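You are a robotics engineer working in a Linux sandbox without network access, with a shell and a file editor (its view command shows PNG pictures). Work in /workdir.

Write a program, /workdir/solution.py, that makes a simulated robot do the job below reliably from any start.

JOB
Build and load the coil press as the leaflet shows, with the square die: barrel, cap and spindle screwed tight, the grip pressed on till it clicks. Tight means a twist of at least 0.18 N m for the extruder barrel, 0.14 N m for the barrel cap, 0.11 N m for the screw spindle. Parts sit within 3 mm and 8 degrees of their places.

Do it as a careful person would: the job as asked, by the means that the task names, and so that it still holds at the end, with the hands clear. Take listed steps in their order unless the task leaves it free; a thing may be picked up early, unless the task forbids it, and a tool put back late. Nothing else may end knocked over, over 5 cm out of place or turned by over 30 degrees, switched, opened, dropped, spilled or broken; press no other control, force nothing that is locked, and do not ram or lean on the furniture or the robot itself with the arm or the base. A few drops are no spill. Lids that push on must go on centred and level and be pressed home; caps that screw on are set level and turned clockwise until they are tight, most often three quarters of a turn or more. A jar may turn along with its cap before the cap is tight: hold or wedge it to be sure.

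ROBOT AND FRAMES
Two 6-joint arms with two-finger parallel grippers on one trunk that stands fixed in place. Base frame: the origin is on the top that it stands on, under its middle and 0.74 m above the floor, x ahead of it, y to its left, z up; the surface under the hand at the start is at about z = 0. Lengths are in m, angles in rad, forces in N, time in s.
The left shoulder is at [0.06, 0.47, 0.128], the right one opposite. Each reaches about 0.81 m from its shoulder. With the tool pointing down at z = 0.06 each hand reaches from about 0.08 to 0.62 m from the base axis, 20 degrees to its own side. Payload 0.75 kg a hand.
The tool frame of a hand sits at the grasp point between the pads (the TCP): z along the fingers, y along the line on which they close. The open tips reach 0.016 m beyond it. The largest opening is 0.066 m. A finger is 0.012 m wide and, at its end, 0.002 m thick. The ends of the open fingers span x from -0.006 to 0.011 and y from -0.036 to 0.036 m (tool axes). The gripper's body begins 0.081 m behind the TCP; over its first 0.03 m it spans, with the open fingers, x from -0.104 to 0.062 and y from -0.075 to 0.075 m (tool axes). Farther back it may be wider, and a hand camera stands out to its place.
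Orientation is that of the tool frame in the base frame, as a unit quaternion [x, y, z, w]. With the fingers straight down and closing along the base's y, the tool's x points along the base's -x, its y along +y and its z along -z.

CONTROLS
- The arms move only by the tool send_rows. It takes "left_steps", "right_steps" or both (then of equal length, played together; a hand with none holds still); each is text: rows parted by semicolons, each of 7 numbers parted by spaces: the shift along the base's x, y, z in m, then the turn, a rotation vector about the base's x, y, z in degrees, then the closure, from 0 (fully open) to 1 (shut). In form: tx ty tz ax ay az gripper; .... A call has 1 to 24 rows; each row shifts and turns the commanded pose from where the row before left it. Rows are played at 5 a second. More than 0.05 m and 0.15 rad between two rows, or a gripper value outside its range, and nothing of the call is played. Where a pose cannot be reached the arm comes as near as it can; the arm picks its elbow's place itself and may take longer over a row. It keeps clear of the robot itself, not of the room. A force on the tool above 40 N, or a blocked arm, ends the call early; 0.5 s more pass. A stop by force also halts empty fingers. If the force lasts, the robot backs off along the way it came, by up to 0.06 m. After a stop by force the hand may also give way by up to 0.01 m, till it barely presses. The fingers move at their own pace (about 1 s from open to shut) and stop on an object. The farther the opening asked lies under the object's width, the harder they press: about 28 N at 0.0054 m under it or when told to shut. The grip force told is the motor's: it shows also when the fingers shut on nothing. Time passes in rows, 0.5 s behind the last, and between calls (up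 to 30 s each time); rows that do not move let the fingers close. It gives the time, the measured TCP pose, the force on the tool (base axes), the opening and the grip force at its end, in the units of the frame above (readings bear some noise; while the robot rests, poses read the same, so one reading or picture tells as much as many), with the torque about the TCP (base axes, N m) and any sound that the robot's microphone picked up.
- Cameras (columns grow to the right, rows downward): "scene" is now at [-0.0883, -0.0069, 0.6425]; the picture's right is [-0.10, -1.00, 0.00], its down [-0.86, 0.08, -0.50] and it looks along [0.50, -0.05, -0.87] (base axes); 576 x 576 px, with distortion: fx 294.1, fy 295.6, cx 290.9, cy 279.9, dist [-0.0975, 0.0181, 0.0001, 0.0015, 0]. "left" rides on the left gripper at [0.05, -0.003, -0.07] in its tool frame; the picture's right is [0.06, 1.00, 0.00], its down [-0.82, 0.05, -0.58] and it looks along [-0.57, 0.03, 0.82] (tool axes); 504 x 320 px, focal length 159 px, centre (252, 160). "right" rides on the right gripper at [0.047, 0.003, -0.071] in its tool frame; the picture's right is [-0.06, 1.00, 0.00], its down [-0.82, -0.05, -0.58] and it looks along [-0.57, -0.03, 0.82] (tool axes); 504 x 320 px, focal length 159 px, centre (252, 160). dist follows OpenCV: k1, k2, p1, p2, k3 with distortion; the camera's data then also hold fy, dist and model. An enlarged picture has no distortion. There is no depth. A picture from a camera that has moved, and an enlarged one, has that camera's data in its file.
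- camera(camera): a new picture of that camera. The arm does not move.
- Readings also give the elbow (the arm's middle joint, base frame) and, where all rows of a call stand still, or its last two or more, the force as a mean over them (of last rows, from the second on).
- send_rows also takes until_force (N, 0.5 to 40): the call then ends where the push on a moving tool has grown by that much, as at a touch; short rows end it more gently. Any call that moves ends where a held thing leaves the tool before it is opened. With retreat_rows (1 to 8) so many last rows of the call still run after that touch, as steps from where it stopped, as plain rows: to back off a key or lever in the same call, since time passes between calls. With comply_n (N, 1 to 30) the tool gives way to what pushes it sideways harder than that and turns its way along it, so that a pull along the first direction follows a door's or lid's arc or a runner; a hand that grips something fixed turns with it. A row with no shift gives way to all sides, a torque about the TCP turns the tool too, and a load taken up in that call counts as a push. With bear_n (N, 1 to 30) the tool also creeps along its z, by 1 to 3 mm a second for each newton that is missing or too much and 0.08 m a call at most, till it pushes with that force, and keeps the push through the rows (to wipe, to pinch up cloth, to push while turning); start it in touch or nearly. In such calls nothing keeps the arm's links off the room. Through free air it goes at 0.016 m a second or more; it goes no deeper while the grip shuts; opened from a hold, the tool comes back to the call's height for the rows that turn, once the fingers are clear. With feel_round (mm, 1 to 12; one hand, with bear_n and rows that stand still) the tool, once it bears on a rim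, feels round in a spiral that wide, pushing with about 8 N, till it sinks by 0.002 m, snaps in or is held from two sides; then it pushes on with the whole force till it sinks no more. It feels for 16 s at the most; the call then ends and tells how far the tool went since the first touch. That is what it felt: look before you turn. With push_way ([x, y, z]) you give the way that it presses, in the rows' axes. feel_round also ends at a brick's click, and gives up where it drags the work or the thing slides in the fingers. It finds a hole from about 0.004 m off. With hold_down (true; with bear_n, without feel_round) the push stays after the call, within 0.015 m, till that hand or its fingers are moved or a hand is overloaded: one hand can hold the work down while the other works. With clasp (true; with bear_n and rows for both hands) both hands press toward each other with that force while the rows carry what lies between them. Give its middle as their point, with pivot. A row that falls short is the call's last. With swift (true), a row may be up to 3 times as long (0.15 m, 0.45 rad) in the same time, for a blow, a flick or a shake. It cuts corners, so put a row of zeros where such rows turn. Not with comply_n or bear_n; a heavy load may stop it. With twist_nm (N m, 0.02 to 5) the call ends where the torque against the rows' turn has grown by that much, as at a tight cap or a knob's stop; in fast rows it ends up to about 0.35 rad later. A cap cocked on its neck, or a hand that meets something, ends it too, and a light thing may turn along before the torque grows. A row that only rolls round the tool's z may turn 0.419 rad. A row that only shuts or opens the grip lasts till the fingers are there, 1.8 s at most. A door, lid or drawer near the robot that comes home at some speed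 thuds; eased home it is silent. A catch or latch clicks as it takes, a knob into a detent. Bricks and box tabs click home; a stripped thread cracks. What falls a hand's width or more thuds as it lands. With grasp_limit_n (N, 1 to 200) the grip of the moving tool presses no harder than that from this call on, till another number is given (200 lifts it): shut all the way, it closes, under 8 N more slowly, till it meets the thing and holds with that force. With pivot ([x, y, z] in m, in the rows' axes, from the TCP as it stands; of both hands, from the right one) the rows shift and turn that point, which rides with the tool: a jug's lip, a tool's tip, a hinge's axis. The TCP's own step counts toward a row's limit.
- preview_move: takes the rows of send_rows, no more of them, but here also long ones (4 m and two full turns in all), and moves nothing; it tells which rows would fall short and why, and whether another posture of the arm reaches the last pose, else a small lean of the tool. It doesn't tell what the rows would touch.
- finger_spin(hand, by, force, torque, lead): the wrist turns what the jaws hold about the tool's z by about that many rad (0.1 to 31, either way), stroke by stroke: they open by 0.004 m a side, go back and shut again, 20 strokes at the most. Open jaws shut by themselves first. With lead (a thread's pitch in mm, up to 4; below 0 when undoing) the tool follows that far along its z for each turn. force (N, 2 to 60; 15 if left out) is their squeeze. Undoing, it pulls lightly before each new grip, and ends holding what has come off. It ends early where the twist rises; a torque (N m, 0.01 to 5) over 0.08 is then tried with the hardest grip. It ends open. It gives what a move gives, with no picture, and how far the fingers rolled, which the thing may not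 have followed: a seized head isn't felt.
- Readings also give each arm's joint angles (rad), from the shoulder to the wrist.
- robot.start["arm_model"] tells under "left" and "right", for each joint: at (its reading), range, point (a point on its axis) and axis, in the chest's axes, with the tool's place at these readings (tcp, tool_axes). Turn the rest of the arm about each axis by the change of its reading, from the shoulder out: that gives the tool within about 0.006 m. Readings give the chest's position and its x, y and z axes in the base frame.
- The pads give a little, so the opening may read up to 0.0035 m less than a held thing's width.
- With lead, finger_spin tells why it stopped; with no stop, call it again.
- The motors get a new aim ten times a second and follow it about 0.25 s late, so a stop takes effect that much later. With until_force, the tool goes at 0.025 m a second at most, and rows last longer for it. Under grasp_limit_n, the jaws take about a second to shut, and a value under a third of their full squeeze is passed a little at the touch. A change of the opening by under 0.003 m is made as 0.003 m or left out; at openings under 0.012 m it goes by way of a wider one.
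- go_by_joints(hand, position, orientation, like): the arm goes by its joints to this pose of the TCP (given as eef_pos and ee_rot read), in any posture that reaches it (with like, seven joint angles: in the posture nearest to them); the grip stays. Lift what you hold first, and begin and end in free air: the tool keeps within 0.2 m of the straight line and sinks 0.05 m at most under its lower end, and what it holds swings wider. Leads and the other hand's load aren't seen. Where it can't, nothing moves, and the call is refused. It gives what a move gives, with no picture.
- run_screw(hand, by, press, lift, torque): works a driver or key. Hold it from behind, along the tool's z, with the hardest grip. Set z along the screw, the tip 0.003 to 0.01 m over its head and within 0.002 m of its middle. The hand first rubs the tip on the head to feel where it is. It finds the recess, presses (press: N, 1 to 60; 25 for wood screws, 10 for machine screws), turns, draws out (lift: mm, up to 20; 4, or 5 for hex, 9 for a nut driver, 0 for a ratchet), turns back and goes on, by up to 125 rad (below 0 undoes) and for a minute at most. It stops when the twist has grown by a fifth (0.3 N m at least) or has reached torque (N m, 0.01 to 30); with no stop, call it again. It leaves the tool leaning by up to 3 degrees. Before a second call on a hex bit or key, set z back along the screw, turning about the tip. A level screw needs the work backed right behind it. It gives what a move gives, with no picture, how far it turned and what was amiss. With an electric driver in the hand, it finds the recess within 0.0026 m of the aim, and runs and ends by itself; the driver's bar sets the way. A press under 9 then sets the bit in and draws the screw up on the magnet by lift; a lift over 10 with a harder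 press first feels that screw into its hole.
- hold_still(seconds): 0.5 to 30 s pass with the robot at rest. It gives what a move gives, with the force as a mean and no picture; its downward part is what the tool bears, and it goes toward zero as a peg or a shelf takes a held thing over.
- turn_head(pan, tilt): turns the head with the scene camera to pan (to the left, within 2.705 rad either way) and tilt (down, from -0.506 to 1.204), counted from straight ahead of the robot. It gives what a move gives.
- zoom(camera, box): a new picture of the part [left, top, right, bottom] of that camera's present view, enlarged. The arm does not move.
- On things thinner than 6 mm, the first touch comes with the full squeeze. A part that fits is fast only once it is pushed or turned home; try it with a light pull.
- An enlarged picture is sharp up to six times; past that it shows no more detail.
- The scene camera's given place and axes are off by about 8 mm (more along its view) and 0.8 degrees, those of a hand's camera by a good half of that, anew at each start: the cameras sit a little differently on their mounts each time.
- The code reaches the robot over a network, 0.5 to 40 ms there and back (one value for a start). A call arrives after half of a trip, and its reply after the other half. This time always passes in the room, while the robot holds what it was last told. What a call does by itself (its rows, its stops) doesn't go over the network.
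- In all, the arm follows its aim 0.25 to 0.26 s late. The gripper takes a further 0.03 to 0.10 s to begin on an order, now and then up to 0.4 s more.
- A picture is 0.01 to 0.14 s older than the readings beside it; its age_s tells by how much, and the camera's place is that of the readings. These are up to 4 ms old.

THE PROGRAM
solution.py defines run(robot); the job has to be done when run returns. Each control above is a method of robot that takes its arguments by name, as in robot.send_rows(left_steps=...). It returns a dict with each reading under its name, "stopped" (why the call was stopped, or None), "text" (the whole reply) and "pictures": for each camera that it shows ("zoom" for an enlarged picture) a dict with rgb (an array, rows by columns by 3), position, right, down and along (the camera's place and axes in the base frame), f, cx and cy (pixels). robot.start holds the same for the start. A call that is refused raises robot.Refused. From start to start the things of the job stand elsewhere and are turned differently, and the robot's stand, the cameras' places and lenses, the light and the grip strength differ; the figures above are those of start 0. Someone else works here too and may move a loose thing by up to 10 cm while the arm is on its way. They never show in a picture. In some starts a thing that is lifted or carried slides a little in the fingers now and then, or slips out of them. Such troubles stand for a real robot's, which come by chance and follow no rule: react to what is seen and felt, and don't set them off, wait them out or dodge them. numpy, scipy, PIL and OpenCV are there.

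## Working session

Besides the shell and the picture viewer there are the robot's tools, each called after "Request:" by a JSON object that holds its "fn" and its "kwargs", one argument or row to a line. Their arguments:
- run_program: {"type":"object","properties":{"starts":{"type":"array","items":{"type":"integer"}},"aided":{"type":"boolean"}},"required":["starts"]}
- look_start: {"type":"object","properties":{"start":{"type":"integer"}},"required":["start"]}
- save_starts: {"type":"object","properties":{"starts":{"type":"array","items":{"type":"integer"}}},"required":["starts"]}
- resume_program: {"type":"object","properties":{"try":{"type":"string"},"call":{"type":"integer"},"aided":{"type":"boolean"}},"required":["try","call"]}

Start 0 reads:
t: 0.0
left_eef_pos: [0.3429, 0.0911, 0.2346]
left_ee_rot: [0.0, 1.0, 0.006, -0.004]
left_wrist_force: [-0.2, 0.3, 0.0]
left_moment: [0.05, 0.03, 0.01]
left_opening: 0.0659
left_finger_force: 0.0
left_joint angles: [0.93, 0.442, 0.0, 0.927, 0.0, 1.789, 0.929]
left_elbow: [0.1691, 0.3241, 0.3741]
right_eef_pos: [0.3109, -0.1696, 0.2369]
right_ee_rot: [-0.001, 1.0, -0.004, -0.003]
right_wrist_force: [1.0, -0.5, -0.2]
right_moment: [-0.01, -0.02, -0.01]
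right_opening: 0.0659
right_finger_force: 0.0
right_joint angles: [0.874, 0.117, 0.0, 1.396, 0.0, 1.639, 0.871]
right_elbow: [0.1201, -0.398, 0.4191]
chest position: [0.0001, -0.0001, 0.1279]
chest axes: [[1.0, 0.0, 0.0], [0.0, 1.0, 0.0], [0.0, 0.0, 1.0]]
head pan, tilt: [-0.096, 1.045]
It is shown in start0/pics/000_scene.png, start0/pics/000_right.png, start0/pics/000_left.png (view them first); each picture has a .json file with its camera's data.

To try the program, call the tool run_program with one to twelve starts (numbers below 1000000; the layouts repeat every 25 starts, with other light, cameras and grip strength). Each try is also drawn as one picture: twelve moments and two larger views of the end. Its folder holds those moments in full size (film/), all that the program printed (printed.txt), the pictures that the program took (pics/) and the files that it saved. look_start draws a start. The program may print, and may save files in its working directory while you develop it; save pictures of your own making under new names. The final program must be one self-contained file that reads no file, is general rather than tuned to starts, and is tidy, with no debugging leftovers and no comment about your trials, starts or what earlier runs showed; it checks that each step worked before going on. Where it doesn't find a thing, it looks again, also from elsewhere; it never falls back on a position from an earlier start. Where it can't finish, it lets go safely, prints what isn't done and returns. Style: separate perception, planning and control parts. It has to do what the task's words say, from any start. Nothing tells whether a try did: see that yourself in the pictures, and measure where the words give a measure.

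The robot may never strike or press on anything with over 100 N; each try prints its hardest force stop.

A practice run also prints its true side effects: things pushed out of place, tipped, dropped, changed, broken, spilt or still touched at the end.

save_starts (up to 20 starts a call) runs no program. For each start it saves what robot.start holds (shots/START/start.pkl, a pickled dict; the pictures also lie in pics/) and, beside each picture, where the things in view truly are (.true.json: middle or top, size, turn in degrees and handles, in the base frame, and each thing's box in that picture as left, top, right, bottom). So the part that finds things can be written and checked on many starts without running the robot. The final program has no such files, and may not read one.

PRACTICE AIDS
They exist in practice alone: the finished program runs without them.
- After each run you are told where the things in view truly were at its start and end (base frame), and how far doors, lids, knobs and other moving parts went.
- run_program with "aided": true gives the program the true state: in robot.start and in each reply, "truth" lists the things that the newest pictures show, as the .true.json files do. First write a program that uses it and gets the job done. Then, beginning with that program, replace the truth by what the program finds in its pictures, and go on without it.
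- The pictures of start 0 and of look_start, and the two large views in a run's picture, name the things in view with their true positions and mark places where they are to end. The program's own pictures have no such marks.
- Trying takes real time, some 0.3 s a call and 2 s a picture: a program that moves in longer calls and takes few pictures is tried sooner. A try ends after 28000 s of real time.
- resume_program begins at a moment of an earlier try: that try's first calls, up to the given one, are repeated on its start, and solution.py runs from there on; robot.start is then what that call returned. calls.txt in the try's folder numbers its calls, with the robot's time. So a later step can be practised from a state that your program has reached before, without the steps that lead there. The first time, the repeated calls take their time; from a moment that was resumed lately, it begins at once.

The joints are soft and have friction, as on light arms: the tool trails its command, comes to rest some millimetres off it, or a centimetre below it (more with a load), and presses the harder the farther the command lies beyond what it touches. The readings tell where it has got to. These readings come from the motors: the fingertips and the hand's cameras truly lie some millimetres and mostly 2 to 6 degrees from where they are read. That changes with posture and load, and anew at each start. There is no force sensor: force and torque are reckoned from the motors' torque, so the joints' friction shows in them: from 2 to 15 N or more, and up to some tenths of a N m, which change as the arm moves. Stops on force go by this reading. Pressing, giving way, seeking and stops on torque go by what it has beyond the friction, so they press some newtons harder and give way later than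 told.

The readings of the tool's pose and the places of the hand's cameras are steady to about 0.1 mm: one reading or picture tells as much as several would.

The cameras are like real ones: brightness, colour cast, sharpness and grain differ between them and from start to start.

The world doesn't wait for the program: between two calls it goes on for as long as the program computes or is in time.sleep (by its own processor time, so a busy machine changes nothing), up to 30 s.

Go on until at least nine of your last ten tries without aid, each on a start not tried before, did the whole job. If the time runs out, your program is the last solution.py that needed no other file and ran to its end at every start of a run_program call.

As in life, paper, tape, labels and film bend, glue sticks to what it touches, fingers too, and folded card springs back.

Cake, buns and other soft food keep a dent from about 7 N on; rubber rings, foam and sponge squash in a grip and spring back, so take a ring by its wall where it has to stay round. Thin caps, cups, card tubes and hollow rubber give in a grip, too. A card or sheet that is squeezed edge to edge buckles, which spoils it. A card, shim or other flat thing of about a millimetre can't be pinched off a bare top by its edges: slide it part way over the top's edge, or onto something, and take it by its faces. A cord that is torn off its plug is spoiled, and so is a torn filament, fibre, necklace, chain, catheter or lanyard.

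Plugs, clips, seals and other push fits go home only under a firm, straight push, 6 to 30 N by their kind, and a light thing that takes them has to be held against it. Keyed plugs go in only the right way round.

```bash
cd /workdir && ls -laR . | head -50 && cat start0/pics/*.json; nproc; free -g; python3 -c "import cv2, numpy, scipy; print(cv2.__version__, numpy.__version__, scipy.__version__)"; pip list 2>/dev/null
```

```text
.:
total 16
drwxr-xr-x  4 agent agent 4096 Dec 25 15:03 .
drwxr-xr-x 22 root  root  4096 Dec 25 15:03 ..
drwxr-xr-x  2 agent agent 4096 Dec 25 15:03 pics
drwxr-xr-x  3 agent agent 4096 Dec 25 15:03 start0

./pics:
total 8
drwxr-xr-x 2 agent agent 4096 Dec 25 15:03 .
drwxr-xr-x 4 agent agent 4096 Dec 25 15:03 ..

./start0:
total 12
drwxr-xr-x 3 agent agent 4096 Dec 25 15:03 .
drwxr-xr-x 4 agent agent 4096 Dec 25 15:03 ..
drwxr-xr-x 2 agent agent 4096 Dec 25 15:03 pics

./start0/pics:
total 928
drwxr-xr-x 2 agent agent   4096 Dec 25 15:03 .
drwxr-xr-x 3 agent agent   4096 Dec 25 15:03 ..
-rw-r--r-- 1 agent agent    196 Jan  1  1970 000_left.json
-rw-r--r-- 1 agent agent 235530 Jan  1  1970 000_left.png
-rw-r--r-- 1 agent agent    201 Jan  1  1970 000_right.json
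-rw-r--r-- 1 agent agent 253211 Jan  1  1970 000_right.png
-rw-r--r-- 1 agent agent    278 Jan  1  1970 000_scene.json
-rw-r--r-- 1 agent agent 436441 Jan  1  1970 000_scene.png
{"position": [0.2932, 0.0861, 0.3053], "right": [-0.0596, 0.9982, 0.0133], "down": [0.821, 0.0414, 0.5694], "along": [0.5678, 0.045, -0.8219], "f": 158.7, "cx": 252.0, "cy": 160.0, "age_s": 0.024}{"position": [0.2636, -0.1654, 0.3081], "right": [0.0566, 0.9983, -0.0073], "down": [0.8203, -0.0424, 0.5704], "along": [0.5692, -0.0381, -0.8213], "f": 158.7, "cx": 252.0, "cy": 160.0, "age_s": 0.024}{"position": [-0.0883, -0.0069, 0.6425], "right": [-0.0958, -0.9954, 0.0], "down": [-0.8614, 0.0829, -0.5011], "along": [0.4988, -0.048, -0.8654], "f": 294.1, "cx": 290.9, "cy": 279.9, "fy": 295.6, "dist": [-0.0975, 0.0181, 0.0001, 0.0015, 0], "model": "radial", "age_s": 0.035}2
               total        used        free      shared  buff/cache   available
Mem:               3           0           3           0           0           3
Swap:              0           0           0
4.12.0 2.3.5 1.16.1
```

View /workdir/start0/pics/000_scene.png

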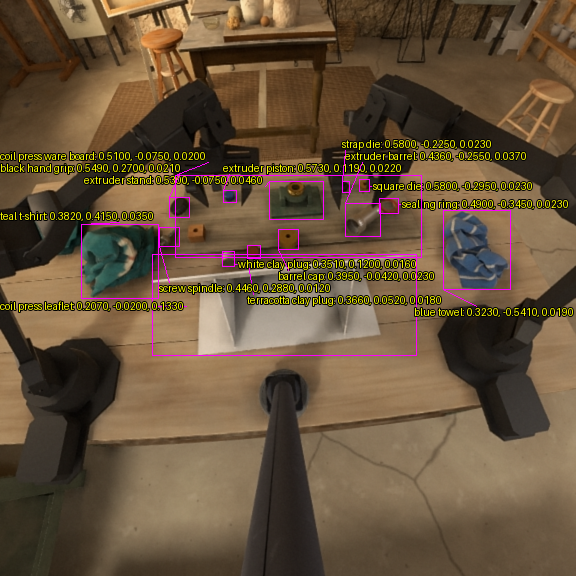

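View /workdir/start0/pics/000_right.png

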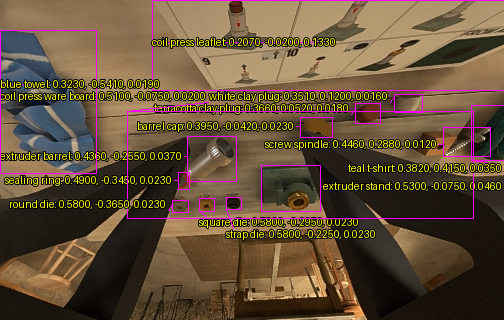

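View /workdir/start0/pics/000_left.png

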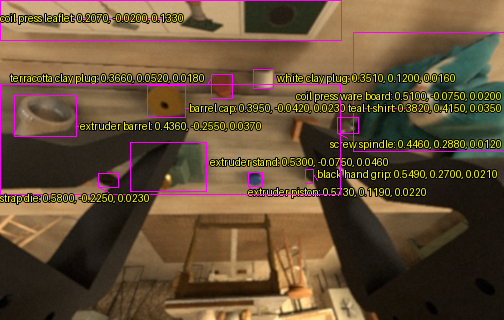

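Request:
{"fn": "save_starts", "kwargs": {
  "starts": [0,1,2,3,4,5,6,7,8,9,10,11,12,13,14,15,16,17,18,19]
}}

```text
shots/0: start.pkl, pics/000_scene.true.json, pics/000_right.true.json, pics/000_left.true.json
shots/1: start.pkl, pics/000_scene.true.json, pics/000_right.true.json, pics/000_left.true.json
shots/2: start.pkl, pics/000_scene.true.json, pics/000_right.true.json, pics/000_left.true.json
shots/3: start.pkl, pics/000_scene.true.json, pics/000_right.true.json, pics/000_left.true.json
shots/4: start.pkl, pics/000_scene.true.json, pics/000_right.true.json, pics/000_left.true.json
shots/5: start.pkl, pics/000_scene.true.json, pics/000_right.true.json, pics/000_left.true.json
shots/6: start.pkl, pics/000_scene.true.json, pics/000_right.true.json, pics/000_left.true.json
shots/7: start.pkl, pics/000_scene.true.json, pics/000_right.true.json, pics/000_left.true.json
shots/8: start.pkl, pics/000_scene.true.json, pics/000_right.true.json, pics/000_left.true.json
shots/9: start.pkl, pics/000_scene.true.json, pics/000_right.true.json, pics/000_left.true.json
shots/10: start.pkl, pics/000_scene.true.json, pics/000_right.true.json, pics/000_left.true.json
shots/11: start.pkl, pics/000_scene.true.json, pics/000_right.true.json, pics/000_left.true.json
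shots/12: start.pkl, pics/000_scene.true.json, pics/000_right.true.json, pics/000_left.true.json
shots/13: start.pkl, pics/000_scene.true.json, pics/000_right.true.json, pics/000_left.true.json
shots/14: start.pkl, pics/000_scene.true.json, pics/000_right.true.json, pics/000_left.true.json
shots/15: start.pkl, pics/000_scene.true.json, pics/000_right.true.json, pics/000_left.true.json
shots/16: start.pkl, pics/000_scene.true.json, pics/000_right.true.json, pics/000_left.true.json
shots/17: start.pkl, pics/000_scene.true.json, pics/000_right.true.json, pics/000_left.true.json
shots/18: start.pkl, pics/000_scene.true.json, pics/000_right.true.json, pics/000_left.true.json
shots/19: start.pkl, pics/000_scene.true.json, pics/000_right.true.json, pics/000_left.true.json
```

Request:
{"fn": "look_start", "kwargs": {
  "start": 1
}}

```text
t: 0.0
left_eef_pos: [0.3374, 0.1099, 0.2728]
left_ee_rot: [0.0, 1.0, 0.005, -0.003]
left_wrist_force: [-0.6, 0.8, -0.3]
left_moment: [0.0, 0.0, -0.04]
left_opening: 0.066
left_finger_force: 0.0
left_joint angles: [0.915, 0.398, 0.0, 0.864, 0.0, 1.892, 0.913]
left_elbow: [0.1649, 0.3339, 0.3809]
right_eef_pos: [0.308, -0.1747, 0.2364]
right_ee_rot: [-0.001, 1.0, -0.004, -0.003]
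right_wrist_force: [-0.2, -0.2, 0.1]
right_moment: [-0.03, 0.03, 0.01]
right_opening: 0.066
right_finger_force: 0.1
right_joint angles: [0.873, 0.098, 0.0, 1.422, 0.0, 1.634, 0.869]
right_elbow: [0.117, -0.402, 0.4208]
chest position: [0.0, 0.0001, 0.128]
chest axes: [[1.0, -0.0002, 0.0], [0.0002, 1.0, 0.0], [0.0, 0.0, 1.0]]
head pan, tilt: [-0.017, 0.787]
pictures: runs/002_start1/pics/000_scene.png, runs/002_start1/pics/000_right.png, runs/002_start1/pics/000_left.png
```

```bash
cd /workdir && cat shots/0/pics/000_scene.true.json; echo; cat shots/1/pics/000_scene.true.json; echo; ls shots/0/pics; python3 -c "
import pickle
d=pickle.load(open('shots/0/start.pkl','rb'))
for k,v in d.items():
    if k=='pictures':
        for c,p in v.items(): print(c,{a:(b if a!='rgb' else b.shape) for a,b in p.items()})
    else: print(k,':',repr(v))
"
```

```text
{"time_s": 0.0, "things": [{"name": "extruder stand", "centre": [0.53, -0.075, 0.046], "size": [0.15, 0.11, 0.068], "yaw": 90.0, "tilt": 0, "foot_top_z": [0.012, 0.08], "box": [269, 181, 323, 219]}, {"name": "sealing ring", "centre": [0.49, -0.345, 0.023], "size": [0.056, 0.056, 0.005], "yaw": 90.0, "tilt": 0, "foot_top_z": [0.02, 0.025], "box": [379, 198, 398, 213]}, {"name": "square die", "centre": [0.58, -0.295, 0.023], "size": [0.037, 0.037, 0.009], "yaw": 90.0, "tilt": 0, "foot_top_z": [0.018, 0.027], "box": [359, 179, 369, 191]}, {"name": "terracotta clay plug", "centre": [0.366, 0.052, 0.018], "size": [0.032, 0.032, 0.024], "yaw": -136.0, "tilt": 32, "foot_top_z": [-0.004, 0.04], "box": [247, 245, 260, 258]}, {"name": "white clay plug", "centre": [0.351, 0.12, 0.016], "size": [0.032, 0.032, 0.024], "yaw": 93.0, "tilt": 90, "foot_top_z": [-0.006, 0.038], "box": [222, 251, 234, 266]}, {"name": "extruder piston", "centre":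 [0.573, 0.119, 0.022], "size": [0.032, 0.032, 0.02], "yaw": -99.0, "tilt": 0, "foot_top_z": [0.012, 0.032], "box": [223, 190, 236, 202]}, {"name": "extruder barrel", "centre": [0.436, -0.255, 0.037], "size": [0.054, 0.054, 0.095], "yaw": -52.0, "tilt": 95, "foot_top_z": [0.006, 0.068], "box": [345, 203, 380, 236]}, {"name": "barrel cap", "centre": [0.395, -0.042, 0.023], "size": [0.053, 0.053, 0.022], "yaw": 157.0, "tilt": 0, "foot_top_z": [0.012, 0.034], "box": [278, 229, 298, 249]}, {"name": "screw spindle", "centre": [0.446, 0.288, 0.012], "size": [0.028, 0.028, 0.078], "yaw": 10.0, "tilt": 81, "foot_top_z": [-0.01, 0.034], "box": [159, 227, 179, 246]}, {"name": "black hand grip", "centre": [0.549, 0.27, 0.021], "size": [0.056, 0.056, 0.02], "yaw": 152.0, "tilt": 25, "foot_top_z": [-0.004, 0.046], "box": [169, 197, 189, 217]}, {"name": "coil press leaflet", "centre": [0.207, -0.02, 0.133], "size": [0.42, 0.193, 0.265], "yaw": 91.0, "tilt": 0, "foot_top_z": [0.0, 0.265], "box": [152, 254, 416, 355]}, {"name": "coil press ware board", "centre": [0.51, -0.075, 0.02], "size": [0.68, 0.26, 0.04], "yaw": 90.0, "tilt": 0, "foot_top_z": [0.0, 0.04], "box": [175, 175, 421, 257]}, {"name": "strap die", "centre": [0.58, -0.225, 0.023], "size": [0.037, 0.036, 0.009], "yaw": 90.0, "tilt": 0, "foot_top_z": [0.018, 0.027], "box": [342, 181, 349, 192]}, {"name": "teal t-shirt", "centre": [0.382, 0.415, 0.035], "corners": [[0.491, 0.346, 0.003], [0.372, 0.528, 0.01], [0.274, 0.474, 0.004], [0.36, 0.325, 0.012]], "top_z": 0.129, "own_corners": [[0.462, 0.409, 0.002], [0.383, 0.389, 0.001], [0.364, 0.513, 0.001], [0.442, 0.342, 0.003]], "lies_open": 0.18, "neck": [0.289, 0.467, 0.002], "box": [81, 224, 158, 298]}, {"name": "round die", "centre": [0.58, -0.365, 0.023], "size": [0.037, 0.037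, 0.009], "yaw": 90.0, "tilt": 0, "foot_top_z": [0.018, 0.027]}, {"name": "blue towel", "centre": [0.323, -0.541, 0.019], "corners": [[0.439, -0.614, 0.005], [0.427, -0.51, 0.011], [0.216, -0.476, 0.002], [0.255, -0.625, 0.012]], "top_z": 0.059, "own_corners": [[0.266, -0.623, 0.001], [0.216, -0.476, 0.002], [0.312, -0.466, 0.029], [0.437, -0.581, 0.001]], "lies_open": 0.25, "box": [443, 210, 510, 289]}]}
{"time_s": 0.0, "things": [{"name": "extruder stand", "centre": [0.53, -0.075, 0.046], "size": [0.15, 0.11, 0.068], "yaw": 90.0, "tilt": 0, "foot_top_z": [0.012, 0.08], "box": [286, 270, 345, 309]}, {"name": "sealing ring", "centre": [0.49, -0.345, 0.023], "size": [0.056, 0.056, 0.005], "yaw": 90.0, "tilt": 0, "foot_top_z": [0.02, 0.025], "box": [411, 294, 430, 309]}, {"name": "square die", "centre": [0.58, -0.295, 0.023], "size": [0.037, 0.037, 0.009], "yaw": 90.0, "tilt": 0, "foot_top_z": [0.018, 0.027], "box": [384, 273, 397, 282]}, {"name": "terracotta clay plug", "centre": [0.393, -0.024, 0.024], "size": [0.032, 0.032, 0.024], "yaw": 55.0, "tilt": 0, "foot_top_z": [0.012, 0.036], "box": [290, 326, 304, 342]}, {"name": "white clay plug", "centre": [0.508, 0.122, 0.024], "size": [0.032, 0.032, 0.024], "yaw": -124.0, "tilt": 0, "foot_top_z": [0.012, 0.036], "box": [233, 291, 246, 305]}, {"name": "extruder piston", "centre": [0.399, 0.106, 0.022], "size": [0.032, 0.032, 0.02], "yaw": 153.0, "tilt": 0, "foot_top_z": [0.012, 0.032], "box": [235, 326, 250, 341]}, {"name": "extruder barrel", "centre": [0.399, -0.265, 0.036], "size": [0.054, 0.054, 0.095], "yaw": -172.0, "tilt": 97, "foot_top_z": [0.003, 0.069], "box": [380, 302, 414, 348]}, {"name": "barrel cap", "centre": [0.667, 0.171, 0.011], "size": [0.053, 0.053, 0.022], "yaw": 81.0, "tilt": 0, "foot_top_z": [0.0, 0.022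], "box": [219, 253, 238, 268]}, {"name": "screw spindle", "centre": [0.618, 0.256, 0.021], "size": [0.028, 0.028, 0.078], "yaw": 129.0, "tilt": 70, "foot_top_z": [-0.006, 0.049], "box": [183, 264, 206, 279]}, {"name": "black hand grip", "centre": [0.49, 0.22, 0.022], "size": [0.056, 0.056, 0.02], "yaw": -23.0, "tilt": 0, "foot_top_z": [0.012, 0.032], "box": [189, 295, 213, 315]}, {"name": "coil press leaflet", "centre": [0.213, -0.087, 0.133], "size": [0.42, 0.193, 0.265], "yaw": 90.0, "tilt": 0, "foot_top_z": [0.0, 0.265], "box": [197, 361, 496, 463]}, {"name": "coil press ware board", "centre": [0.51, -0.075, 0.02], "size": [0.68, 0.26, 0.04], "yaw": 90.0, "tilt": 0, "foot_top_z": [0.0, 0.04], "box": [176, 265, 457, 346]}, {"name": "strap die", "centre": [0.58, -0.225, 0.023], "size": [0.037, 0.036, 0.009], "yaw": 90.0, "tilt": 0, "foot_top_z": [0.018, 0.027]}, {"name": "round die", "centre": [0.58, -0.365, 0.023], "size": [0.037, 0.037, 0.009], "yaw": 90.0, "tilt": 0, "foot_top_z": [0.018, 0.027]}, {"name": "teal t-shirt", "centre": [0.382, 0.415, 0.035], "corners": [[0.491, 0.346, 0.003], [0.372, 0.528, 0.01], [0.274, 0.474, 0.004], [0.36, 0.325, 0.012]], "top_z": 0.129, "own_corners": [[0.462, 0.409, 0.002], [0.383, 0.389, 0.001], [0.364, 0.513, 0.001], [0.442, 0.341, 0.003]], "lies_open": 0.18, "neck": [0.289, 0.467, 0.002], "box": [70, 305, 161, 388]}, {"name": "blue towel", "centre": [0.322, -0.541, 0.019], "corners": [[0.439, -0.614, 0.005], [0.426, -0.51, 0.011], [0.216, -0.476, 0.002], [0.255, -0.625, 0.012]], "top_z": 0.059, "own_corners": [[0.266, -0.623, 0.001], [0.216, -0.476, 0.002], [0.312, -0.466, 0.029], [0.437, -0.581, 0.001]], "lies_open": 0.25, "box": [480, 307, 566, 404]}]}
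000_left.json
000_left.png
000_left.true.json
000_right.json
000_right.png
000_right.true.json
000_scene.json
000_scene.png
000_scene.true.json
stopped : None
text : 't: 0.0\nleft_eef_pos: [0.3429, 0.0911, 0.2346]\nleft_ee_rot: [0.0, 1.0, 0.006, -0.004]\nleft_wrist_force: [-0.2, 0.3, 0.0]\nleft_moment: [0.05, 0.03, 0.01]\nleft_opening: 0.0659\nleft_finger_force: 0.0\nleft_joint angles: [0.93, 0.442, 0.0, 0.927, 0.0, 1.789, 0.929]\nleft_elbow: [0.1691, 0.3241, 0.3741]\nright_eef_pos: [0.3109, -0.1696, 0.2369]\nright_ee_rot: [-0.001, 1.0, -0.004, -0.003]\nright_wrist_force: [1.0, -0.5, -0.2]\nright_moment: [-0.01, -0.02, -0.01]\nright_opening: 0.0659\nright_finger_force: 0.0\nright_joint angles: [0.874, 0.117, 0.0, 1.396, 0.0, 1.639, 0.871]\nright_elbow: [0.1201, -0.398, 0.4191]\nchest position: [0.0001, -0.0001, 0.1279]\nchest axes: [[1.0, 0.0, 0.0], [0.0, 1.0, 0.0], [0.0, 0.0, 1.0]]\nhead pan, tilt: [-0.096, 1.045]'
t : 0.0
left_eef_pos : [0.3429, 0.0911, 0.2346]
left_ee_rot : [0.0, 1.0, 0.006, -0.004]
left_wrist_force : [-0.2, 0.3, 0.0]
left_moment : [0.05, 0.03, 0.01]
left_opening : 0.0659
left_finger_force : 0.0
left_joint angles : [0.93, 0.442, 0.0, 0.927, 0.0, 1.789, 0.929]
left_elbow : [0.1691, 0.3241, 0.3741]
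right_eef_pos : [0.3109, -0.1696, 0.2369]
right_ee_rot : [-0.001, 1.0, -0.004, -0.003]
right_wrist_force : [1.0, -0.5, -0.2]
right_moment : [-0.01, -0.02, -0.01]
right_opening : 0.0659
right_finger_force : 0.0
right_joint angles : [0.874, 0.117, 0.0, 1.396, 0.0, 1.639, 0.871]
right_elbow : [0.1201, -0.398, 0.4191]
chest position : [0.0001, -0.0001, 0.1279]
chest axes : [[1.0, 0.0, 0.0], [0.0, 1.0, 0.0], [0.0, 0.0, 1.0]]
head pan, tilt : [-0.096, 1.045]
scene {'position': array([-0.0883, -0.0069,  0.6425]), 'right': array([-0.0958, -0.9954,  0.    ]), 'down': array([-0.8614,  0.0829, -0.5011]), 'along': array([ 0.4988, -0.048 , -0.8654]), 'f': 294.1, 'cx': 290.9, 'cy': 279.9, 'fy': 295.6, 'dist': array([-0.0975,  0.0181,  0.0001,  0.0015,  0.    ]), 'model': 'radial', 'age_s': 0.035, 'rgb': (576, 576, 3)}
right {'position': array([ 0.2636, -0.1654,  0.3081]), 'right': array([ 0.0566,  0.9983, -0.0073]), 'down': array([ 0.8203, -0.0424,  0.5704]), 'along': array([ 0.5692, -0.0381, -0.8213]), 'f': 158.7, 'cx': 252.0, 'cy': 160.0, 'age_s': 0.024, 'rgb': (320, 504, 3)}
left {'position': array([0.2932, 0.0861, 0.3053]), 'right': array([-0.0596,  0.9982,  0.0133]), 'down': array([0.821 , 0.0414, 0.5694]), 'along': array([ 0.5678,  0.045 , -0.8219]), 'f': 158.7, 'cx': 252.0, 'cy': 160.0, 'age_s': 0.024, 'rgb': (320, 504, 3)}
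arm_model : {'left': {'at': [0.93009, 0.44157, 0.0, 0.92625, -0.00017, 1.78879, 0.92852], 'range': [[-3.05433, 3.05433], [-1.81514, 1.22173], [0.0, 0.0], [0.03491, 3.10669], [-3.05433, 3.05433], [-1.8326, 2.19911], [-3.05433, 3.05433]], 'point': [[0.06, 0.47, -0.048], [0.06, 0.47, 0.0], [0.06, 0.47, 0.0], [0.1688, 0.3241, 0.2458], [0.2859, 0.167, 0.2861], [0.3445, 0.0885, 0.3063], [0.3436, 0.0898, 0.2016]], 'axis': [[0.0, 0.0, -1.0], [0.8017, 0.5978, 0.0], [0.0, 0.0, 0.0], [0.8017, 0.5978, 0.0], [-0.5855, 0.7852, -0.2016], [0.8016, 0.5978, 0.0002], [0.0087, -0.0121, 0.9999]], 'slides': [False, False, False, False, False, False, False], 'tcp': [0.3428, 0.0909, 0.1066], 'tool_axes': [[-1.0, 0.0007, 0.008], [0.0008, 0.9999, 0.012], [-0.0079, 0.0121, -0.9999]]}, 'right': {'at': [0.87476, 0.11624, 0.0, 1.39644, 0.0007, 1.63921, 0.87144], 'range': [[-3.05433, 3.05433], [-1.81514, 1.22173], [0.0, 0.0], [0.03491, 3.10669], [-3.05433, 3.05433], [-1.8326, 2.19911], [-3.05433, 3.05433]], 'point': [[0.06, -0.47, -0.048], [0.06, -0.47, 0.0], [0.06, -0.47, 0.0], [0.1202, -0.3979, 0.2911], [0.2483, -0.2447, 0.3027], [0.3123, -0.1681, 0.3085], [0.3115, -0.1689, 0.2038]], 'axis': [[0.0, 0.0, 1.0], [-0.7674, 0.6412, 0.0], [0.0, 0.0, 0.0], [-0.7674, 0.6412, 0.0], [0.6401, 0.7661, 0.0581], [-0.7674, 0.6412, 0.0007], [-0.0072, -0.0074, -0.9999]], 'slides': [False, False, False, False, False, False, False], 'tcp': [0.3109, -0.1696, 0.1088], 'tool_axes': [[-1.0, -0.0025, 0.0064], [-0.0025, 1.0, -0.0074], [-0.0064, -0.0074, -1.0]]}}
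```

View /workdir/runs/002_start1/pics/000_scene.png

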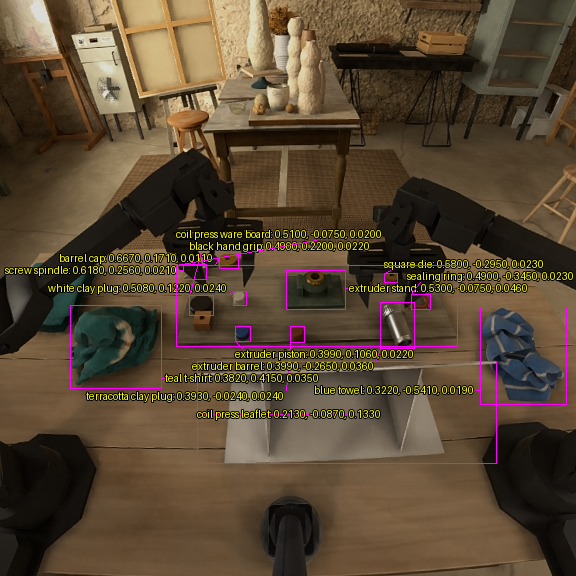

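Request:
{"fn": "save_starts", "kwargs": {
  "starts": [20,21,22,23,24,25,26,27]
}}

```text
shots/20: start.pkl, pics/000_scene.true.json, pics/000_right.true.json, pics/000_left.true.json
shots/21: start.pkl, pics/000_scene.true.json, pics/000_right.true.json, pics/000_left.true.json
shots/22: start.pkl, pics/000_scene.true.json, pics/000_right.true.json, pics/000_left.true.json
shots/23: start.pkl, pics/000_scene.true.json, pics/000_right.true.json, pics/000_left.true.json
shots/24: start.pkl, pics/000_scene.true.json, pics/000_right.true.json, pics/000_left.true.json
shots/25: start.pkl, pics/000_scene.true.json, pics/000_right.true.json, pics/000_left.true.json
shots/26: start.pkl, pics/000_scene.true.json, pics/000_right.true.json, pics/000_left.true.json
shots/27: start.pkl, pics/000_scene.true.json, pics/000_right.true.json, pics/000_left.true.json
```

```bash
cd /workdir && cat > tab.py <<'E'
import json,glob,collections
T=collections.defaultdict(dict)
for s in range(28):
    for c in ['scene','left','right']:
        try: d=json.load(open(f'shots/{s}/pics/000_{c}.true.json'))
        except Exception as e: continue
        for t in d['things']: T[t['name']][s]=t
for n,v in T.items():
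    print(n, next(iter(v.values())).get('size'))
    for s,t in sorted(v.items()):
        print('   ',s,t['centre'],t.get('yaw'),t.get('tilt'), t.get('size') if t.get('size')!=next(iter(v.values())).get('size') else '')
E
python3 tab.py
```

```text
extruder stand [0.15, 0.11, 0.068]
    0 [0.53, -0.075, 0.046] 90.0 0 
    1 [0.53, -0.075, 0.046] 90.0 0 
    2 [0.53, -0.075, 0.046] 90.0 0 
    3 [0.531, -0.074, 0.046] 88.0 0 
    4 [0.547, -0.071, 0.046] 91.0 0 
    5 [0.535, -0.034, 0.046] -88.0 0 
    6 [0.549, -0.059, 0.046] 88.0 0 
    7 [0.53, -0.075, 0.046] 90.0 0 
    8 [0.17, -0.025, 0.046] -90.0 0 
    9 [0.53, -0.075, 0.046] 90.0 0 
    10 [0.479, -0.107, 0.046] 155.0 0 
    11 [0.53, -0.087, 0.046] -75.0 0 
    12 [0.553, -0.066, 0.046] -95.0 0 
    13 [0.15, -0.051, 0.046] -111.0 0 
    14 [0.548, -0.069, 0.046] 91.0 0 
    15 [0.601, 0.149, 0.045] -8.0 1 
    16 [0.53, -0.075, 0.046] 90.0 0 
    17 [0.458, -0.138, 0.046] 168.0 0 
    18 [0.55, -0.075, 0.046] 96.0 0 
    19 [0.519, -0.052, 0.046] -28.0 0 
    20 [0.53, -0.075, 0.046] 90.0 0 
    21 [0.53, -0.075, 0.046] 90.0 0 
    22 [0.53, -0.075, 0.046] 90.0 0 
    23 [0.514, -0.097, 0.046] -80.0 0 
    24 [0.53, -0.075, 0.046] 90.0 0 
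    25 [0.53, -0.075, 0.046] 90.0 0 
    26 [0.53, -0.075, 0.046] 90.0 0 
    27 [0.53, -0.075, 0.046] 90.0 0 
sealing ring [0.056, 0.056, 0.005]
    0 [0.49, -0.345, 0.023] 90.0 0 
    1 [0.49, -0.345, 0.023] 90.0 0 
    2 [0.49, -0.345, 0.023] 90.0 0 
    3 [0.482, -0.342, 0.023] 88.0 0 
    4 [0.512, -0.342, 0.023] 91.0 0 
    5 [0.49, -0.345, 0.023] 90.0 0 
    6 [0.497, -0.327, 0.023] 88.0 0 
    7 [0.49, -0.345, 0.023] 90.0 0 
    8 [0.21, 0.245, 0.023] -90.0 0 
    9 [0.49, -0.345, 0.023] 90.0 0 
    10 [0.49, -0.345, 0.023] 90.0 0 
    11 [0.49, -0.345, 0.023] 90.0 0 
    12 [0.49, -0.345, 0.023] 90.0 0 
    13 [0.21, 0.245, 0.023] -90.0 0 
    14 [0.511, -0.34, 0.023] 91.0 0 
    15 [0.485, -0.344, 0.023] 89.0 0 
    16 [0.49, -0.345, 0.023] 90.0 0 
    17 [0.49, -0.345, 0.023] 90.0 0 
    18 [0.539, -0.348, 0.023] 96.0 0 
    19 [0.49, -0.345, 0.023] 90.0 0 
    20 [0.49, -0.345, 0.023] 90.0 0 
    21 [0.49, -0.345, 0.023] 90.0 0 
    22 [0.49, -0.345, 0.023] 90.0 0 
    23 [0.489, -0.344, 0.023] 91.0 0 
    24 [0.49, -0.345, 0.023] 90.0 0 
    25 [0.49, -0.345, 0.023] 90.0 0 
    26 [0.49, -0.345, 0.023] 90.0 0 
    27 [0.49, -0.345, 0.023] 90.0 0 
square die [0.037, 0.037, 0.009]
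    0 [0.58, -0.295, 0.023] 90.0 0 
    1 [0.58, -0.295, 0.023] 90.0 0 
    2 [0.58, -0.295, 0.023] 90.0 0 
    3 [0.574, -0.295, 0.023] 88.0 0 
    4 [0.601, -0.29, 0.023] 91.0 0 
    5 [0.58, -0.295, 0.023] 90.0 0 
    6 [0.589, -0.281, 0.023] 88.0 0 
    7 [0.58, -0.295, 0.023] 90.0 0 
    8 [0.12, 0.195, 0.023] -90.0 0 
    9 [0.58, -0.295, 0.023] 90.0 0 
    10 [0.58, -0.295, 0.023] 90.0 0 
    11 [0.58, -0.295, 0.023] 90.0 0 
    12 [0.58, -0.295, 0.023] 90.0 0 
    13 [0.12, 0.195, 0.023] -90.0 0 
    14 [0.6, -0.289, 0.023] 91.0 0 
    15 [0.576, -0.295, 0.023] 89.0 0 
    16 [0.58, -0.295, 0.023] 90.0 0 
    17 [0.58, -0.295, 0.023] 90.0 0 
    18 [0.623, -0.289, 0.023] 96.0 0 
    19 [0.58, -0.295, 0.023] 90.0 0 
    20 [0.58, -0.295, 0.023] 90.0 0 
    21 [0.58, -0.295, 0.023] 90.0 0 
    22 [0.58, -0.295, 0.023] 90.0 0 
    23 [0.578, -0.293, 0.023] 91.0 0 
    24 [0.58, -0.295, 0.023] 90.0 0 
    25 [0.58, -0.295, 0.023] 90.0 0 
    26 [0.58, -0.295, 0.023] 90.0 0 
    27 [0.58, -0.295, 0.023] 90.0 0 
terracotta clay plug [0.032, 0.032, 0.024]
    0 [0.366, 0.052, 0.018] -136.0 32 
    1 [0.393, -0.024, 0.024] 55.0 0 
    2 [0.674, 0.051, 0.012] 25.0 0 
    3 [0.598, 0.073, 0.024] -154.0 0 
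    4 [0.435, -0.033, 0.024] 168.0 0 
    5 [0.477, 0.115, 0.024] -91.0 0 
    6 [0.41, 0.117, 0.024] -86.0 0 
    7 [0.556, 0.078, 0.024] -17.0 0 
    8 [0.236, -0.213, 0.024] 29.0 0 
    9 [0.366, 0.079, 0.018] -86.0 32 
    10 [0.675, 0.029, 0.012] -36.0 0 
    11 [0.382, -0.143, 0.024] -175.0 0 
    12 [0.428, -0.029, 0.024] -89.0 0 
    13 [0.295, 0.002, 0.024] 165.0 0 
    14 [0.432, -0.081, 0.024] 103.0 0 
    15 [0.352, 0.06, 0.016] 85.0 90 
    16 [0.419, 0.005, 0.024] -152.0 0 
    17 [0.413, 0.012, 0.024] 33.0 0 
    18 [0.621, 0.066, 0.024] 7.0 0 
    19 [0.356, -0.119, 0.016] -87.0 90 
    20 [0.559, 0.051, 0.024] -113.0 0 
    21 [0.474, 0.118, 0.024] -108.0 0 
    22 [0.429, -0.044, 0.024] 34.0 0 
    23 [0.415, -0.12, 0.024] 91.0 0 
    24 [0.394, -0.023, 0.024] 3.0 0 
    25 [0.366, 0.052, 0.018] -136.0 32 
    26 [0.393, -0.024, 0.024] 55.0 0 
    27 [0.674, 0.051, 0.012] 25.0 0 
white clay plug [0.032, 0.032, 0.024]
    0 [0.351, 0.12, 0.016] 93.0 90 
    1 [0.508, 0.122, 0.024] -124.0 0 
    2 [0.403, -0.118, 0.024] 106.0 0 
    3 [0.43, 0.003, 0.024] 11.0 0 
    4 [0.61, 0.038, 0.024] 93.0 0 
    5 [0.418, 0.052, 0.024] -167.0 0 
    6 [0.381, 0.053, 0.016] 87.0 90 
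    7 [0.356, 0.141, 0.016] 88.0 90 
    8 [0.13, -0.137, 0.024] 170.0 0 
    9 [0.353, -0.031, 0.016] -88.0 90 
    10 [0.417, 0.027, 0.024] 37.0 0 
    11 [0.398, -0.04, 0.024] 90.0 0 
    12 [0.381, -0.001, 0.024] -92.0 0 
    13 [0.31, -0.113, 0.024] 72.0 0 
    14 [0.608, 0.137, 0.024] 83.0 0 
    15 [0.639, 0.034, 0.024] 112.0 0 
    16 [0.389, 0.146, 0.024] 22.0 0 
    17 [0.405, 0.127, 0.024] -30.0 0 
    18 [0.407, -0.037, 0.024] 112.0 0 
    19 [0.638, 0.161, 0.024] 137.0 0 
    20 [0.402, 0.13, 0.024] -138.0 0 
    21 [0.411, 0.13, 0.024] 74.0 0 
    22 [0.357, 0.149, 0.016] 91.0 90 
    23 [0.528, 0.143, 0.024] -21.0 0 
    24 [0.665, 0.101, 0.016] 88.0 90 
    25 [0.351, 0.119, 0.016] 93.0 90 
    26 [0.508, 0.122, 0.024] -124.0 0 
    27 [0.403, -0.118, 0.024] 106.0 0 
extruder piston [0.032, 0.032, 0.02]
    0 [0.573, 0.119, 0.022] -99.0 0 
    1 [0.399, 0.106, 0.022] 153.0 0 
    2 [0.609, 0.042, 0.022] -149.0 0 
    3 [0.424, 0.062, 0.022] 95.0 0 
    4 [0.538, 0.117, 0.022] -100.0 0 
    5 [0.577, 0.155, 0.022] 178.0 0 
    6 [0.638, 0.101, 0.022] 121.0 0 
    7 [0.626, 0.072, 0.022] 125.0 0 
    8 [0.034, -0.185, 0.01] 180.0 0 
    9 [0.529, 0.118, 0.022] 167.0 0 
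    10 [0.503, 0.048, 0.022] -107.0 0 
    11 [0.467, 0.14, 0.022] 71.0 0 
    12 [0.554, 0.083, 0.022] 142.0 0 
    13 [0.149, -0.203, 0.022] 116.0 0 
    14 [0.385, 0.133, 0.016] 15.0 34 
    15 [0.438, 0.0, 0.022] 28.0 0 
    16 [0.486, 0.157, 0.022] 19.0 0 
    17 [0.664, 0.041, 0.01] 132.0 0 
    18 [0.523, 0.138, 0.022] -25.0 0 
    19 [0.355, -0.046, 0.016] -88.0 90 
    20 [0.397, 0.034, 0.022] -43.0 0 
    21 [0.368, 0.045, 0.016] 107.0 32 
    22 [0.602, 0.169, 0.022] -12.0 0 
    23 [0.606, 0.112, 0.022] -178.0 0 
    24 [0.653, 0.158, 0.016] -167.0 31 
    25 [0.573, 0.119, 0.022] -99.0 0 
    26 [0.399, 0.106, 0.022] 153.0 0 
    27 [0.609, 0.042, 0.022] -149.0 0 
extruder barrel [0.054, 0.054, 0.095]
    0 [0.436, -0.255, 0.037] -52.0 95 
    1 [0.399, -0.265, 0.036] -172.0 97 
    2 [0.389, -0.328, 0.035] 101.0 99 
    3 [0.374, -0.285, 0.033] 148.0 82 
    4 [0.368, -0.244, 0.025] -171.0 95 
    5 [0.395, -0.325, 0.036] 139.0 97 
    6 [0.444, -0.225, 0.037] 72.0 95 
    7 [0.409, -0.317, 0.037] -41.0 95 
    8 [0.022, 0.281, 0.029] 123.0 86 
    9 [0.406, -0.397, 0.036] -83.0 97 
    10 [0.652, -0.33, 0.032] 6.0 84 
    11 [0.415, -0.238, 0.037] 154.0 95 
    12 [0.5, -0.445, 0.031] -87.0 85 
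    13 [0.209, 0.125, 0.037] -134.0 95 
    14 [0.41, -0.244, 0.032] 65.0 90 
    15 [0.403, -0.245, 0.037] -139.0 95 
    16 [0.413, -0.293, 0.037] -29.0 95 
    17 [0.388, -0.332, 0.032] 78.0 90 
    18 [0.447, -0.297, 0.037] 125.0 95 
    19 [0.403, -0.254, 0.037] 98.0 95 
    20 [0.439, -0.275, 0.037] 178.0 95 
    21 [0.415, -0.223, 0.037] 24.0 95 
    22 [0.393, -0.267, 0.033] 81.0 90 
    23 [0.49, -0.231, 0.037] 72.0 95 
    24 [0.373, -0.282, 0.032] -168.0 104 
    25 [0.436, -0.255, 0.037] -52.0 95 
    26 [0.399, -0.265, 0.036] -172.0 97 
    27 [0.388, -0.328, 0.035] 101.0 99 
barrel cap [0.053, 0.053, 0.022]
    0 [0.395, -0.042, 0.023] 157.0 0 
    1 [0.667, 0.171, 0.011] 81.0 0 
    2 [0.481, 0.144, 0.023] 107.0 0 
    3 [0.499, 0.068, 0.023] 78.0 0 
    4 [0.415, 0.087, 0.023] 151.0 0 
    5 [0.651, 0.135, 0.02] 180.0 21 
    6 [0.53, 0.118, 0.023] -16.0 0 
    7 [0.385, -0.129, 0.023] -101.0 0 
    8 [0.33, -0.169, 0.02] 162.0 22 
    9 [0.669, 0.166, 0.011] 14.0 0 
    10 [0.408, 0.11, 0.023] 134.0 0 
    11 [0.637, 0.146, 0.023] -128.0 0 
    12 [0.475, 0.068, 0.023] -42.0 0 
    13 [0.03, -0.27, 0.011] 174.0 0 
    14 [0.682, 0.097, 0.011] -104.0 0 
    15 [0.439, 0.123, 0.023] 2.0 0 
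    16 [0.495, 0.064, 0.023] 24.0 0 
    17 [0.474, 0.154, 0.023] 17.0 0 
    18 [0.408, 0.116, 0.023] -68.0 0 
    19 [0.418, 0.129, 0.023] -62.0 0 
    20 [0.681, 0.115, 0.011] -163.0 0 
    21 [0.605, 0.103, 0.023] -82.0 0 
    22 [0.43, 0.054, 0.023] -115.0 0 
    23 [0.408, 0.031, 0.023] 94.0 0 
    24 [0.411, 0.054, 0.023] 67.0 0 
    25 [0.395, -0.042, 0.023] 157.0 0 
    26 [0.667, 0.171, 0.011] 81.0 0 
    27 [0.481, 0.144, 0.023] 107.0 0 
screw spindle [0.028, 0.028, 0.078]
    0 [0.446, 0.288, 0.012] 10.0 81 
    1 [0.618, 0.256, 0.021] 129.0 70 
    2 [0.521, 0.29, 0.018] 60.0 70 
    3 [0.59, 0.272, 0.017] 106.0 97 
    4 [0.341, 0.164, 0.012] -111.0 81 
    5 [0.356, 0.158, 0.012] -133.0 81 
    6 [0.533, 0.296, 0.016] 112.0 96 
    7 [0.488, 0.232, 0.024] -70.0 81 
    8 [0.297, -0.283, 0.024] -8.0 81 
    9 [0.481, 0.269, 0.017] 105.0 98 
    10 [0.33, 0.238, 0.012] 159.0 81 
    11 [0.519, 0.258, 0.021] 53.0 69 
    12 [0.36, 0.3, 0.012] 92.0 81 
    13 [0.361, -0.302, 0.012] -21.0 81 
    14 [0.449, 0.255, 0.024] -93.0 81 
    15 [0.407, 0.18, 0.024] -118.0 81 
    16 [0.488, 0.209, 0.024] 133.0 81 
    17 [0.475, 0.235, 0.024] -27.0 81 
    18 [0.527, 0.238, 0.024] 2.0 81 
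    19 [0.661, 0.323, 0.012] 7.0 81 
    20 [0.516, 0.287, 0.012] 53.0 81 
    21 [0.457, 0.301, 0.012] 44.0 83 
    22 [0.474, 0.324, 0.012] -71.0 81 
    23 [0.512, 0.251, 0.024] 131.0 81 
    24 [0.408, 0.182, 0.024] 19.0 81 
    25 [0.446, 0.288, 0.012] 10.0 81 
    26 [0.618, 0.256, 0.021] 129.0 70 
    27 [0.522, 0.29, 0.018] 60.0 70 
black hand grip [0.056, 0.056, 0.02]
    0 [0.549, 0.27, 0.021] 152.0 25 
    1 [0.49, 0.22, 0.022] -23.0 0 
    2 [0.628, 0.271, 0.02] -41.0 24 
    3 [0.529, 0.195, 0.022] -36.0 0 
    4 [0.594, 0.261, 0.022] 106.0 0 
    5 [0.385, 0.237, 0.022] 5.0 0 
    6 [0.601, 0.228, 0.022] -64.0 0 
    7 [0.423, 0.272, 0.02] -89.0 23 
    8 [0.194, -0.317, 0.022] -40.0 0 
    9 [0.591, 0.23, 0.022] 100.0 0 
    10 [0.583, 0.225, 0.022] -102.0 0 
    11 [0.578, 0.281, 0.018] -175.0 17 
    12 [0.539, 0.176, 0.022] -65.0 0 
    13 [0.185, -0.291, 0.022] 80.0 0 
    14 [0.542, 0.208, 0.022] 130.0 0 
    15 [0.572, 0.278, 0.018] 115.0 19 
    16 [0.651, 0.189, 0.019] -112.0 20 
    17 [0.622, 0.198, 0.022] -170.0 0 
    18 [0.461, 0.262, 0.021] -5.0 25 
    19 [0.517, 0.236, 0.022] -170.0 0 
    20 [0.586, 0.262, 0.022] 142.0 0 
    21 [0.541, 0.185, 0.022] -97.0 0 
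    22 [0.669, 0.201, 0.01] -178.0 0 
    23 [0.603, 0.276, 0.02] -169.0 22 
    24 [0.563, 0.222, 0.022] -84.0 0 
    25 [0.549, 0.269, 0.021] 152.0 25 
    26 [0.49, 0.22, 0.022] -23.0 0 
    27 [0.628, 0.271, 0.02] -41.0 24 
coil press leaflet [0.42, 0.193, 0.265]
    0 [0.207, -0.02, 0.133] 91.0 0 
    1 [0.213, -0.087, 0.133] 90.0 0 
    2 [0.244, -0.032, 0.133] 93.0 0 
    3 [0.231, -0.064, 0.133] 88.0 0 
    4 [0.233, -0.094, 0.133] 91.0 0 
    5 [0.23, -0.075, 0.133] 90.0 0 
    6 [0.23, -0.022, 0.133] 80.0 0 
    7 [0.207, -0.082, 0.133] 90.0 0 
    8 [0.493, 0.004, 0.133] -88.0 0 
    9 [0.223, -0.061, 0.133] 89.0 0 
    10 [0.206, -0.119, 0.133] 102.0 0 
    11 [0.241, -0.05, 0.133] 92.0 0 
    12 [0.24, -0.025, 0.133] 91.0 0 
    13 [0.484, 0.014, 0.133] -87.0 0 
    14 [0.217, -0.03, 0.133] 96.0 0 
    15 [0.223, -0.082, 0.133] 88.0 0 
    16 [0.221, -0.064, 0.133] 89.0 0 
    17 [0.245, -0.033, 0.133] 89.0 0 
    18 [0.232, 0.031, 0.133] 88.0 0 
    19 [0.205, -0.061, 0.133] 99.0 0 
    20 [0.206, 0.016, 0.133] 90.0 0 
    21 [0.211, -0.032, 0.133] 93.0 0 
    22 [0.225, -0.063, 0.133] 91.0 0 
    23 [0.204, -0.052, 0.133] 77.0 0 
    24 [0.214, 0.012, 0.133] 85.0 0 
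    25 [0.207, -0.02, 0.133] 91.0 0 
    26 [0.213, -0.087, 0.133] 90.0 0 
coil press ware board [0.68, 0.26, 0.04]
    0 [0.51, -0.075, 0.02] 90.0 0 
    1 [0.51, -0.075, 0.02] 90.0 0 
    2 [0.51, -0.075, 0.02] 90.0 0 
    3 [0.511, -0.073, 0.02] 88.0 0 
    4 [0.527, -0.072, 0.02] 91.0 0 
    5 [0.51, -0.075, 0.02] 90.0 0 
    6 [0.529, -0.058, 0.02] 88.0 0 
    7 [0.51, -0.075, 0.02] 90.0 0 
    8 [0.19, -0.025, 0.02] -90.0 0 
    9 [0.51, -0.075, 0.02] 90.0 0 
    10 [0.51, -0.075, 0.02] 90.0 0 
    11 [0.51, -0.075, 0.02] 90.0 0 
    12 [0.51, -0.075, 0.02] 90.0 0 
    13 [0.19, -0.025, 0.02] -90.0 0 
    14 [0.528, -0.069, 0.02] 91.0 0 
    15 [0.509, -0.074, 0.02] 89.0 0 
    16 [0.51, -0.075, 0.02] 90.0 0 
    17 [0.51, -0.075, 0.02] 90.0 0 
    18 [0.53, -0.078, 0.02] 96.0 0 
    19 [0.51, -0.075, 0.02] 90.0 0 
    20 [0.51, -0.075, 0.02] 90.0 0 
    21 [0.51, -0.075, 0.02] 90.0 0 
    22 [0.51, -0.075, 0.02] 90.0 0 
    23 [0.504, -0.074, 0.02] 91.0 0 
    24 [0.51, -0.075, 0.02] 90.0 0 
    25 [0.51, -0.075, 0.02] 90.0 0 
    26 [0.51, -0.075, 0.02] 90.0 0 
strap die [0.037, 0.036, 0.009]
    0 [0.58, -0.225, 0.023] 90.0 0 
    1 [0.58, -0.225, 0.023] 90.0 0 
    2 [0.58, -0.225, 0.023] 90.0 0 
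    3 [0.576, -0.225, 0.023] 88.0 0 
    4 [0.599, -0.22, 0.023] 91.0 0 
    5 [0.58, -0.225, 0.023] 90.0 0 
    6 [0.592, -0.211, 0.023] 88.0 0 
    7 [0.58, -0.225, 0.023] 90.0 0 
    8 [0.12, 0.125, 0.023] -90.0 0 
    9 [0.58, -0.225, 0.023] 90.0 0 
    10 [0.58, -0.225, 0.023] 90.0 0 
    11 [0.58, -0.225, 0.023] 90.0 0 
    12 [0.58, -0.225, 0.023] 90.0 0 
    13 [0.12, 0.125, 0.023] -90.0 0 
    14 [0.6, -0.219, 0.023] 91.0 0 
    15 [0.577, -0.225, 0.023] 89.0 0 
    16 [0.58, -0.225, 0.023] 90.0 0 
    17 [0.58, -0.225, 0.023] 90.0 0 
    19 [0.58, -0.225, 0.023] 90.0 0 
    20 [0.58, -0.225, 0.023] 90.0 0 
    21 [0.58, -0.225, 0.023] 90.0 0 
    22 [0.58, -0.225, 0.023] 90.0 0 
    23 [0.577, -0.223, 0.023] 91.0 0 
    24 [0.58, -0.225, 0.023] 90.0 0 
    25 [0.58, -0.225, 0.023] 90.0 0 
    26 [0.58, -0.225, 0.023] 90.0 0 
    27 [0.58, -0.225, 0.023] 90.0 0 
teal t-shirt None
    0 [0.382, 0.415, 0.035] None None 
    1 [0.382, 0.415, 0.035] None None 
    2 [0.382, 0.415, 0.035] None None 
    3 [0.382, 0.415, 0.035] None None 
    4 [0.382, 0.415, 0.035] None None 
    5 [0.382, 0.415, 0.035] None None 
    6 [0.382, 0.415, 0.035] None None 
    7 [0.382, 0.415, 0.035] None None 
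    8 [0.318, -0.515, 0.035] None None 
    9 [0.382, 0.415, 0.035] None None 
    10 [0.382, 0.415, 0.035] None None 
    11 [0.382, 0.415, 0.035] None None 
    12 [0.382, 0.415, 0.035] None None 
    13 [0.318, -0.515, 0.035] None None 
    14 [0.382, 0.415, 0.035] None None 
    15 [0.382, 0.415, 0.035] None None 
    16 [0.382, 0.415, 0.035] None None 
    17 [0.382, 0.415, 0.035] None None 
    18 [0.382, 0.415, 0.035] None None 
    19 [0.382, 0.415, 0.035] None None 
    21 [0.382, 0.415, 0.035] None None 
    22 [0.382, 0.415, 0.035] None None 
    23 [0.382, 0.415, 0.035] None None 
    24 [0.382, 0.415, 0.035] None None 
    25 [0.382, 0.415, 0.035] None None 
    26 [0.382, 0.415, 0.035] None None 
    27 [0.382, 0.415, 0.035] None None 
round die [0.037, 0.037, 0.009]
    0 [0.58, -0.365, 0.023] 90.0 0 
    1 [0.58, -0.365, 0.023] 90.0 0 
    3 [0.571, -0.365, 0.023] 88.0 0 
    4 [0.602, -0.36, 0.023] 91.0 0 
    6 [0.586, -0.351, 0.023] 88.0 0 
    7 [0.58, -0.365, 0.023] 90.0 0 
    8 [0.12, 0.265, 0.023] -90.0 0 
    9 [0.58, -0.365, 0.023] 90.0 0 
    10 [0.58, -0.365, 0.023] 90.0 0 
    11 [0.58, -0.365, 0.023] 90.0 0 
    12 [0.58, -0.365, 0.023] 90.0 0 
    13 [0.12, 0.265, 0.023] -90.0 0 
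    14 [0.601, -0.359, 0.023] 91.0 0 
    15 [0.575, -0.365, 0.023] 89.0 0 
    16 [0.58, -0.365, 0.023] 90.0 0 
    17 [0.58, -0.365, 0.023] 90.0 0 
    20 [0.58, -0.365, 0.023] 90.0 0 
    21 [0.58, -0.365, 0.023] 90.0 0 
    25 [0.58, -0.365, 0.023] 90.0 0 
    27 [0.58, -0.365, 0.023] 90.0 0 
blue towel None
    0 [0.323, -0.541, 0.019] None None 
    1 [0.322, -0.541, 0.019] None None 
    3 [0.322, -0.541, 0.019] None None 
    4 [0.322, -0.541, 0.019] None None 
    5 [0.322, -0.541, 0.019] None None 
    6 [0.322, -0.541, 0.019] None None 
    7 [0.322, -0.541, 0.019] None None 
    8 [0.377, 0.441, 0.019] None None 
    9 [0.323, -0.541, 0.019] None None 
    10 [0.323, -0.541, 0.019] None None 
    11 [0.323, -0.541, 0.019] None None 
    12 [0.322, -0.541, 0.019] None None 
    13 [0.377, 0.441, 0.019] None None 
    14 [0.322, -0.541, 0.019] None None 
    16 [0.322, -0.541, 0.019] None None 
    17 [0.322, -0.541, 0.019] None None 
    18 [0.323, -0.541, 0.019] None None 
    21 [0.323, -0.541, 0.019] None None 
    22 [0.322, -0.541, 0.019] None None 
    24 [0.322, -0.541, 0.019] None None 
    25 [0.322, -0.541, 0.019] None None 
    27 [0.322, -0.541, 0.019] None None 
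folded teal t-shirt [0.215, 0.244, 0.021]
    2 [0.537, 0.663, 0.01] 89.0 0 
    19 [0.537, 0.663, 0.01] 89.0 0 
    20 [0.537, 0.663, 0.01] 89.0 0 
    23 [0.537, 0.663, 0.01] 89.0 0 
    26 [0.537, 0.663, 0.01] 89.0 0 
    27 [0.537, 0.663, 0.01] 89.0 0 
```

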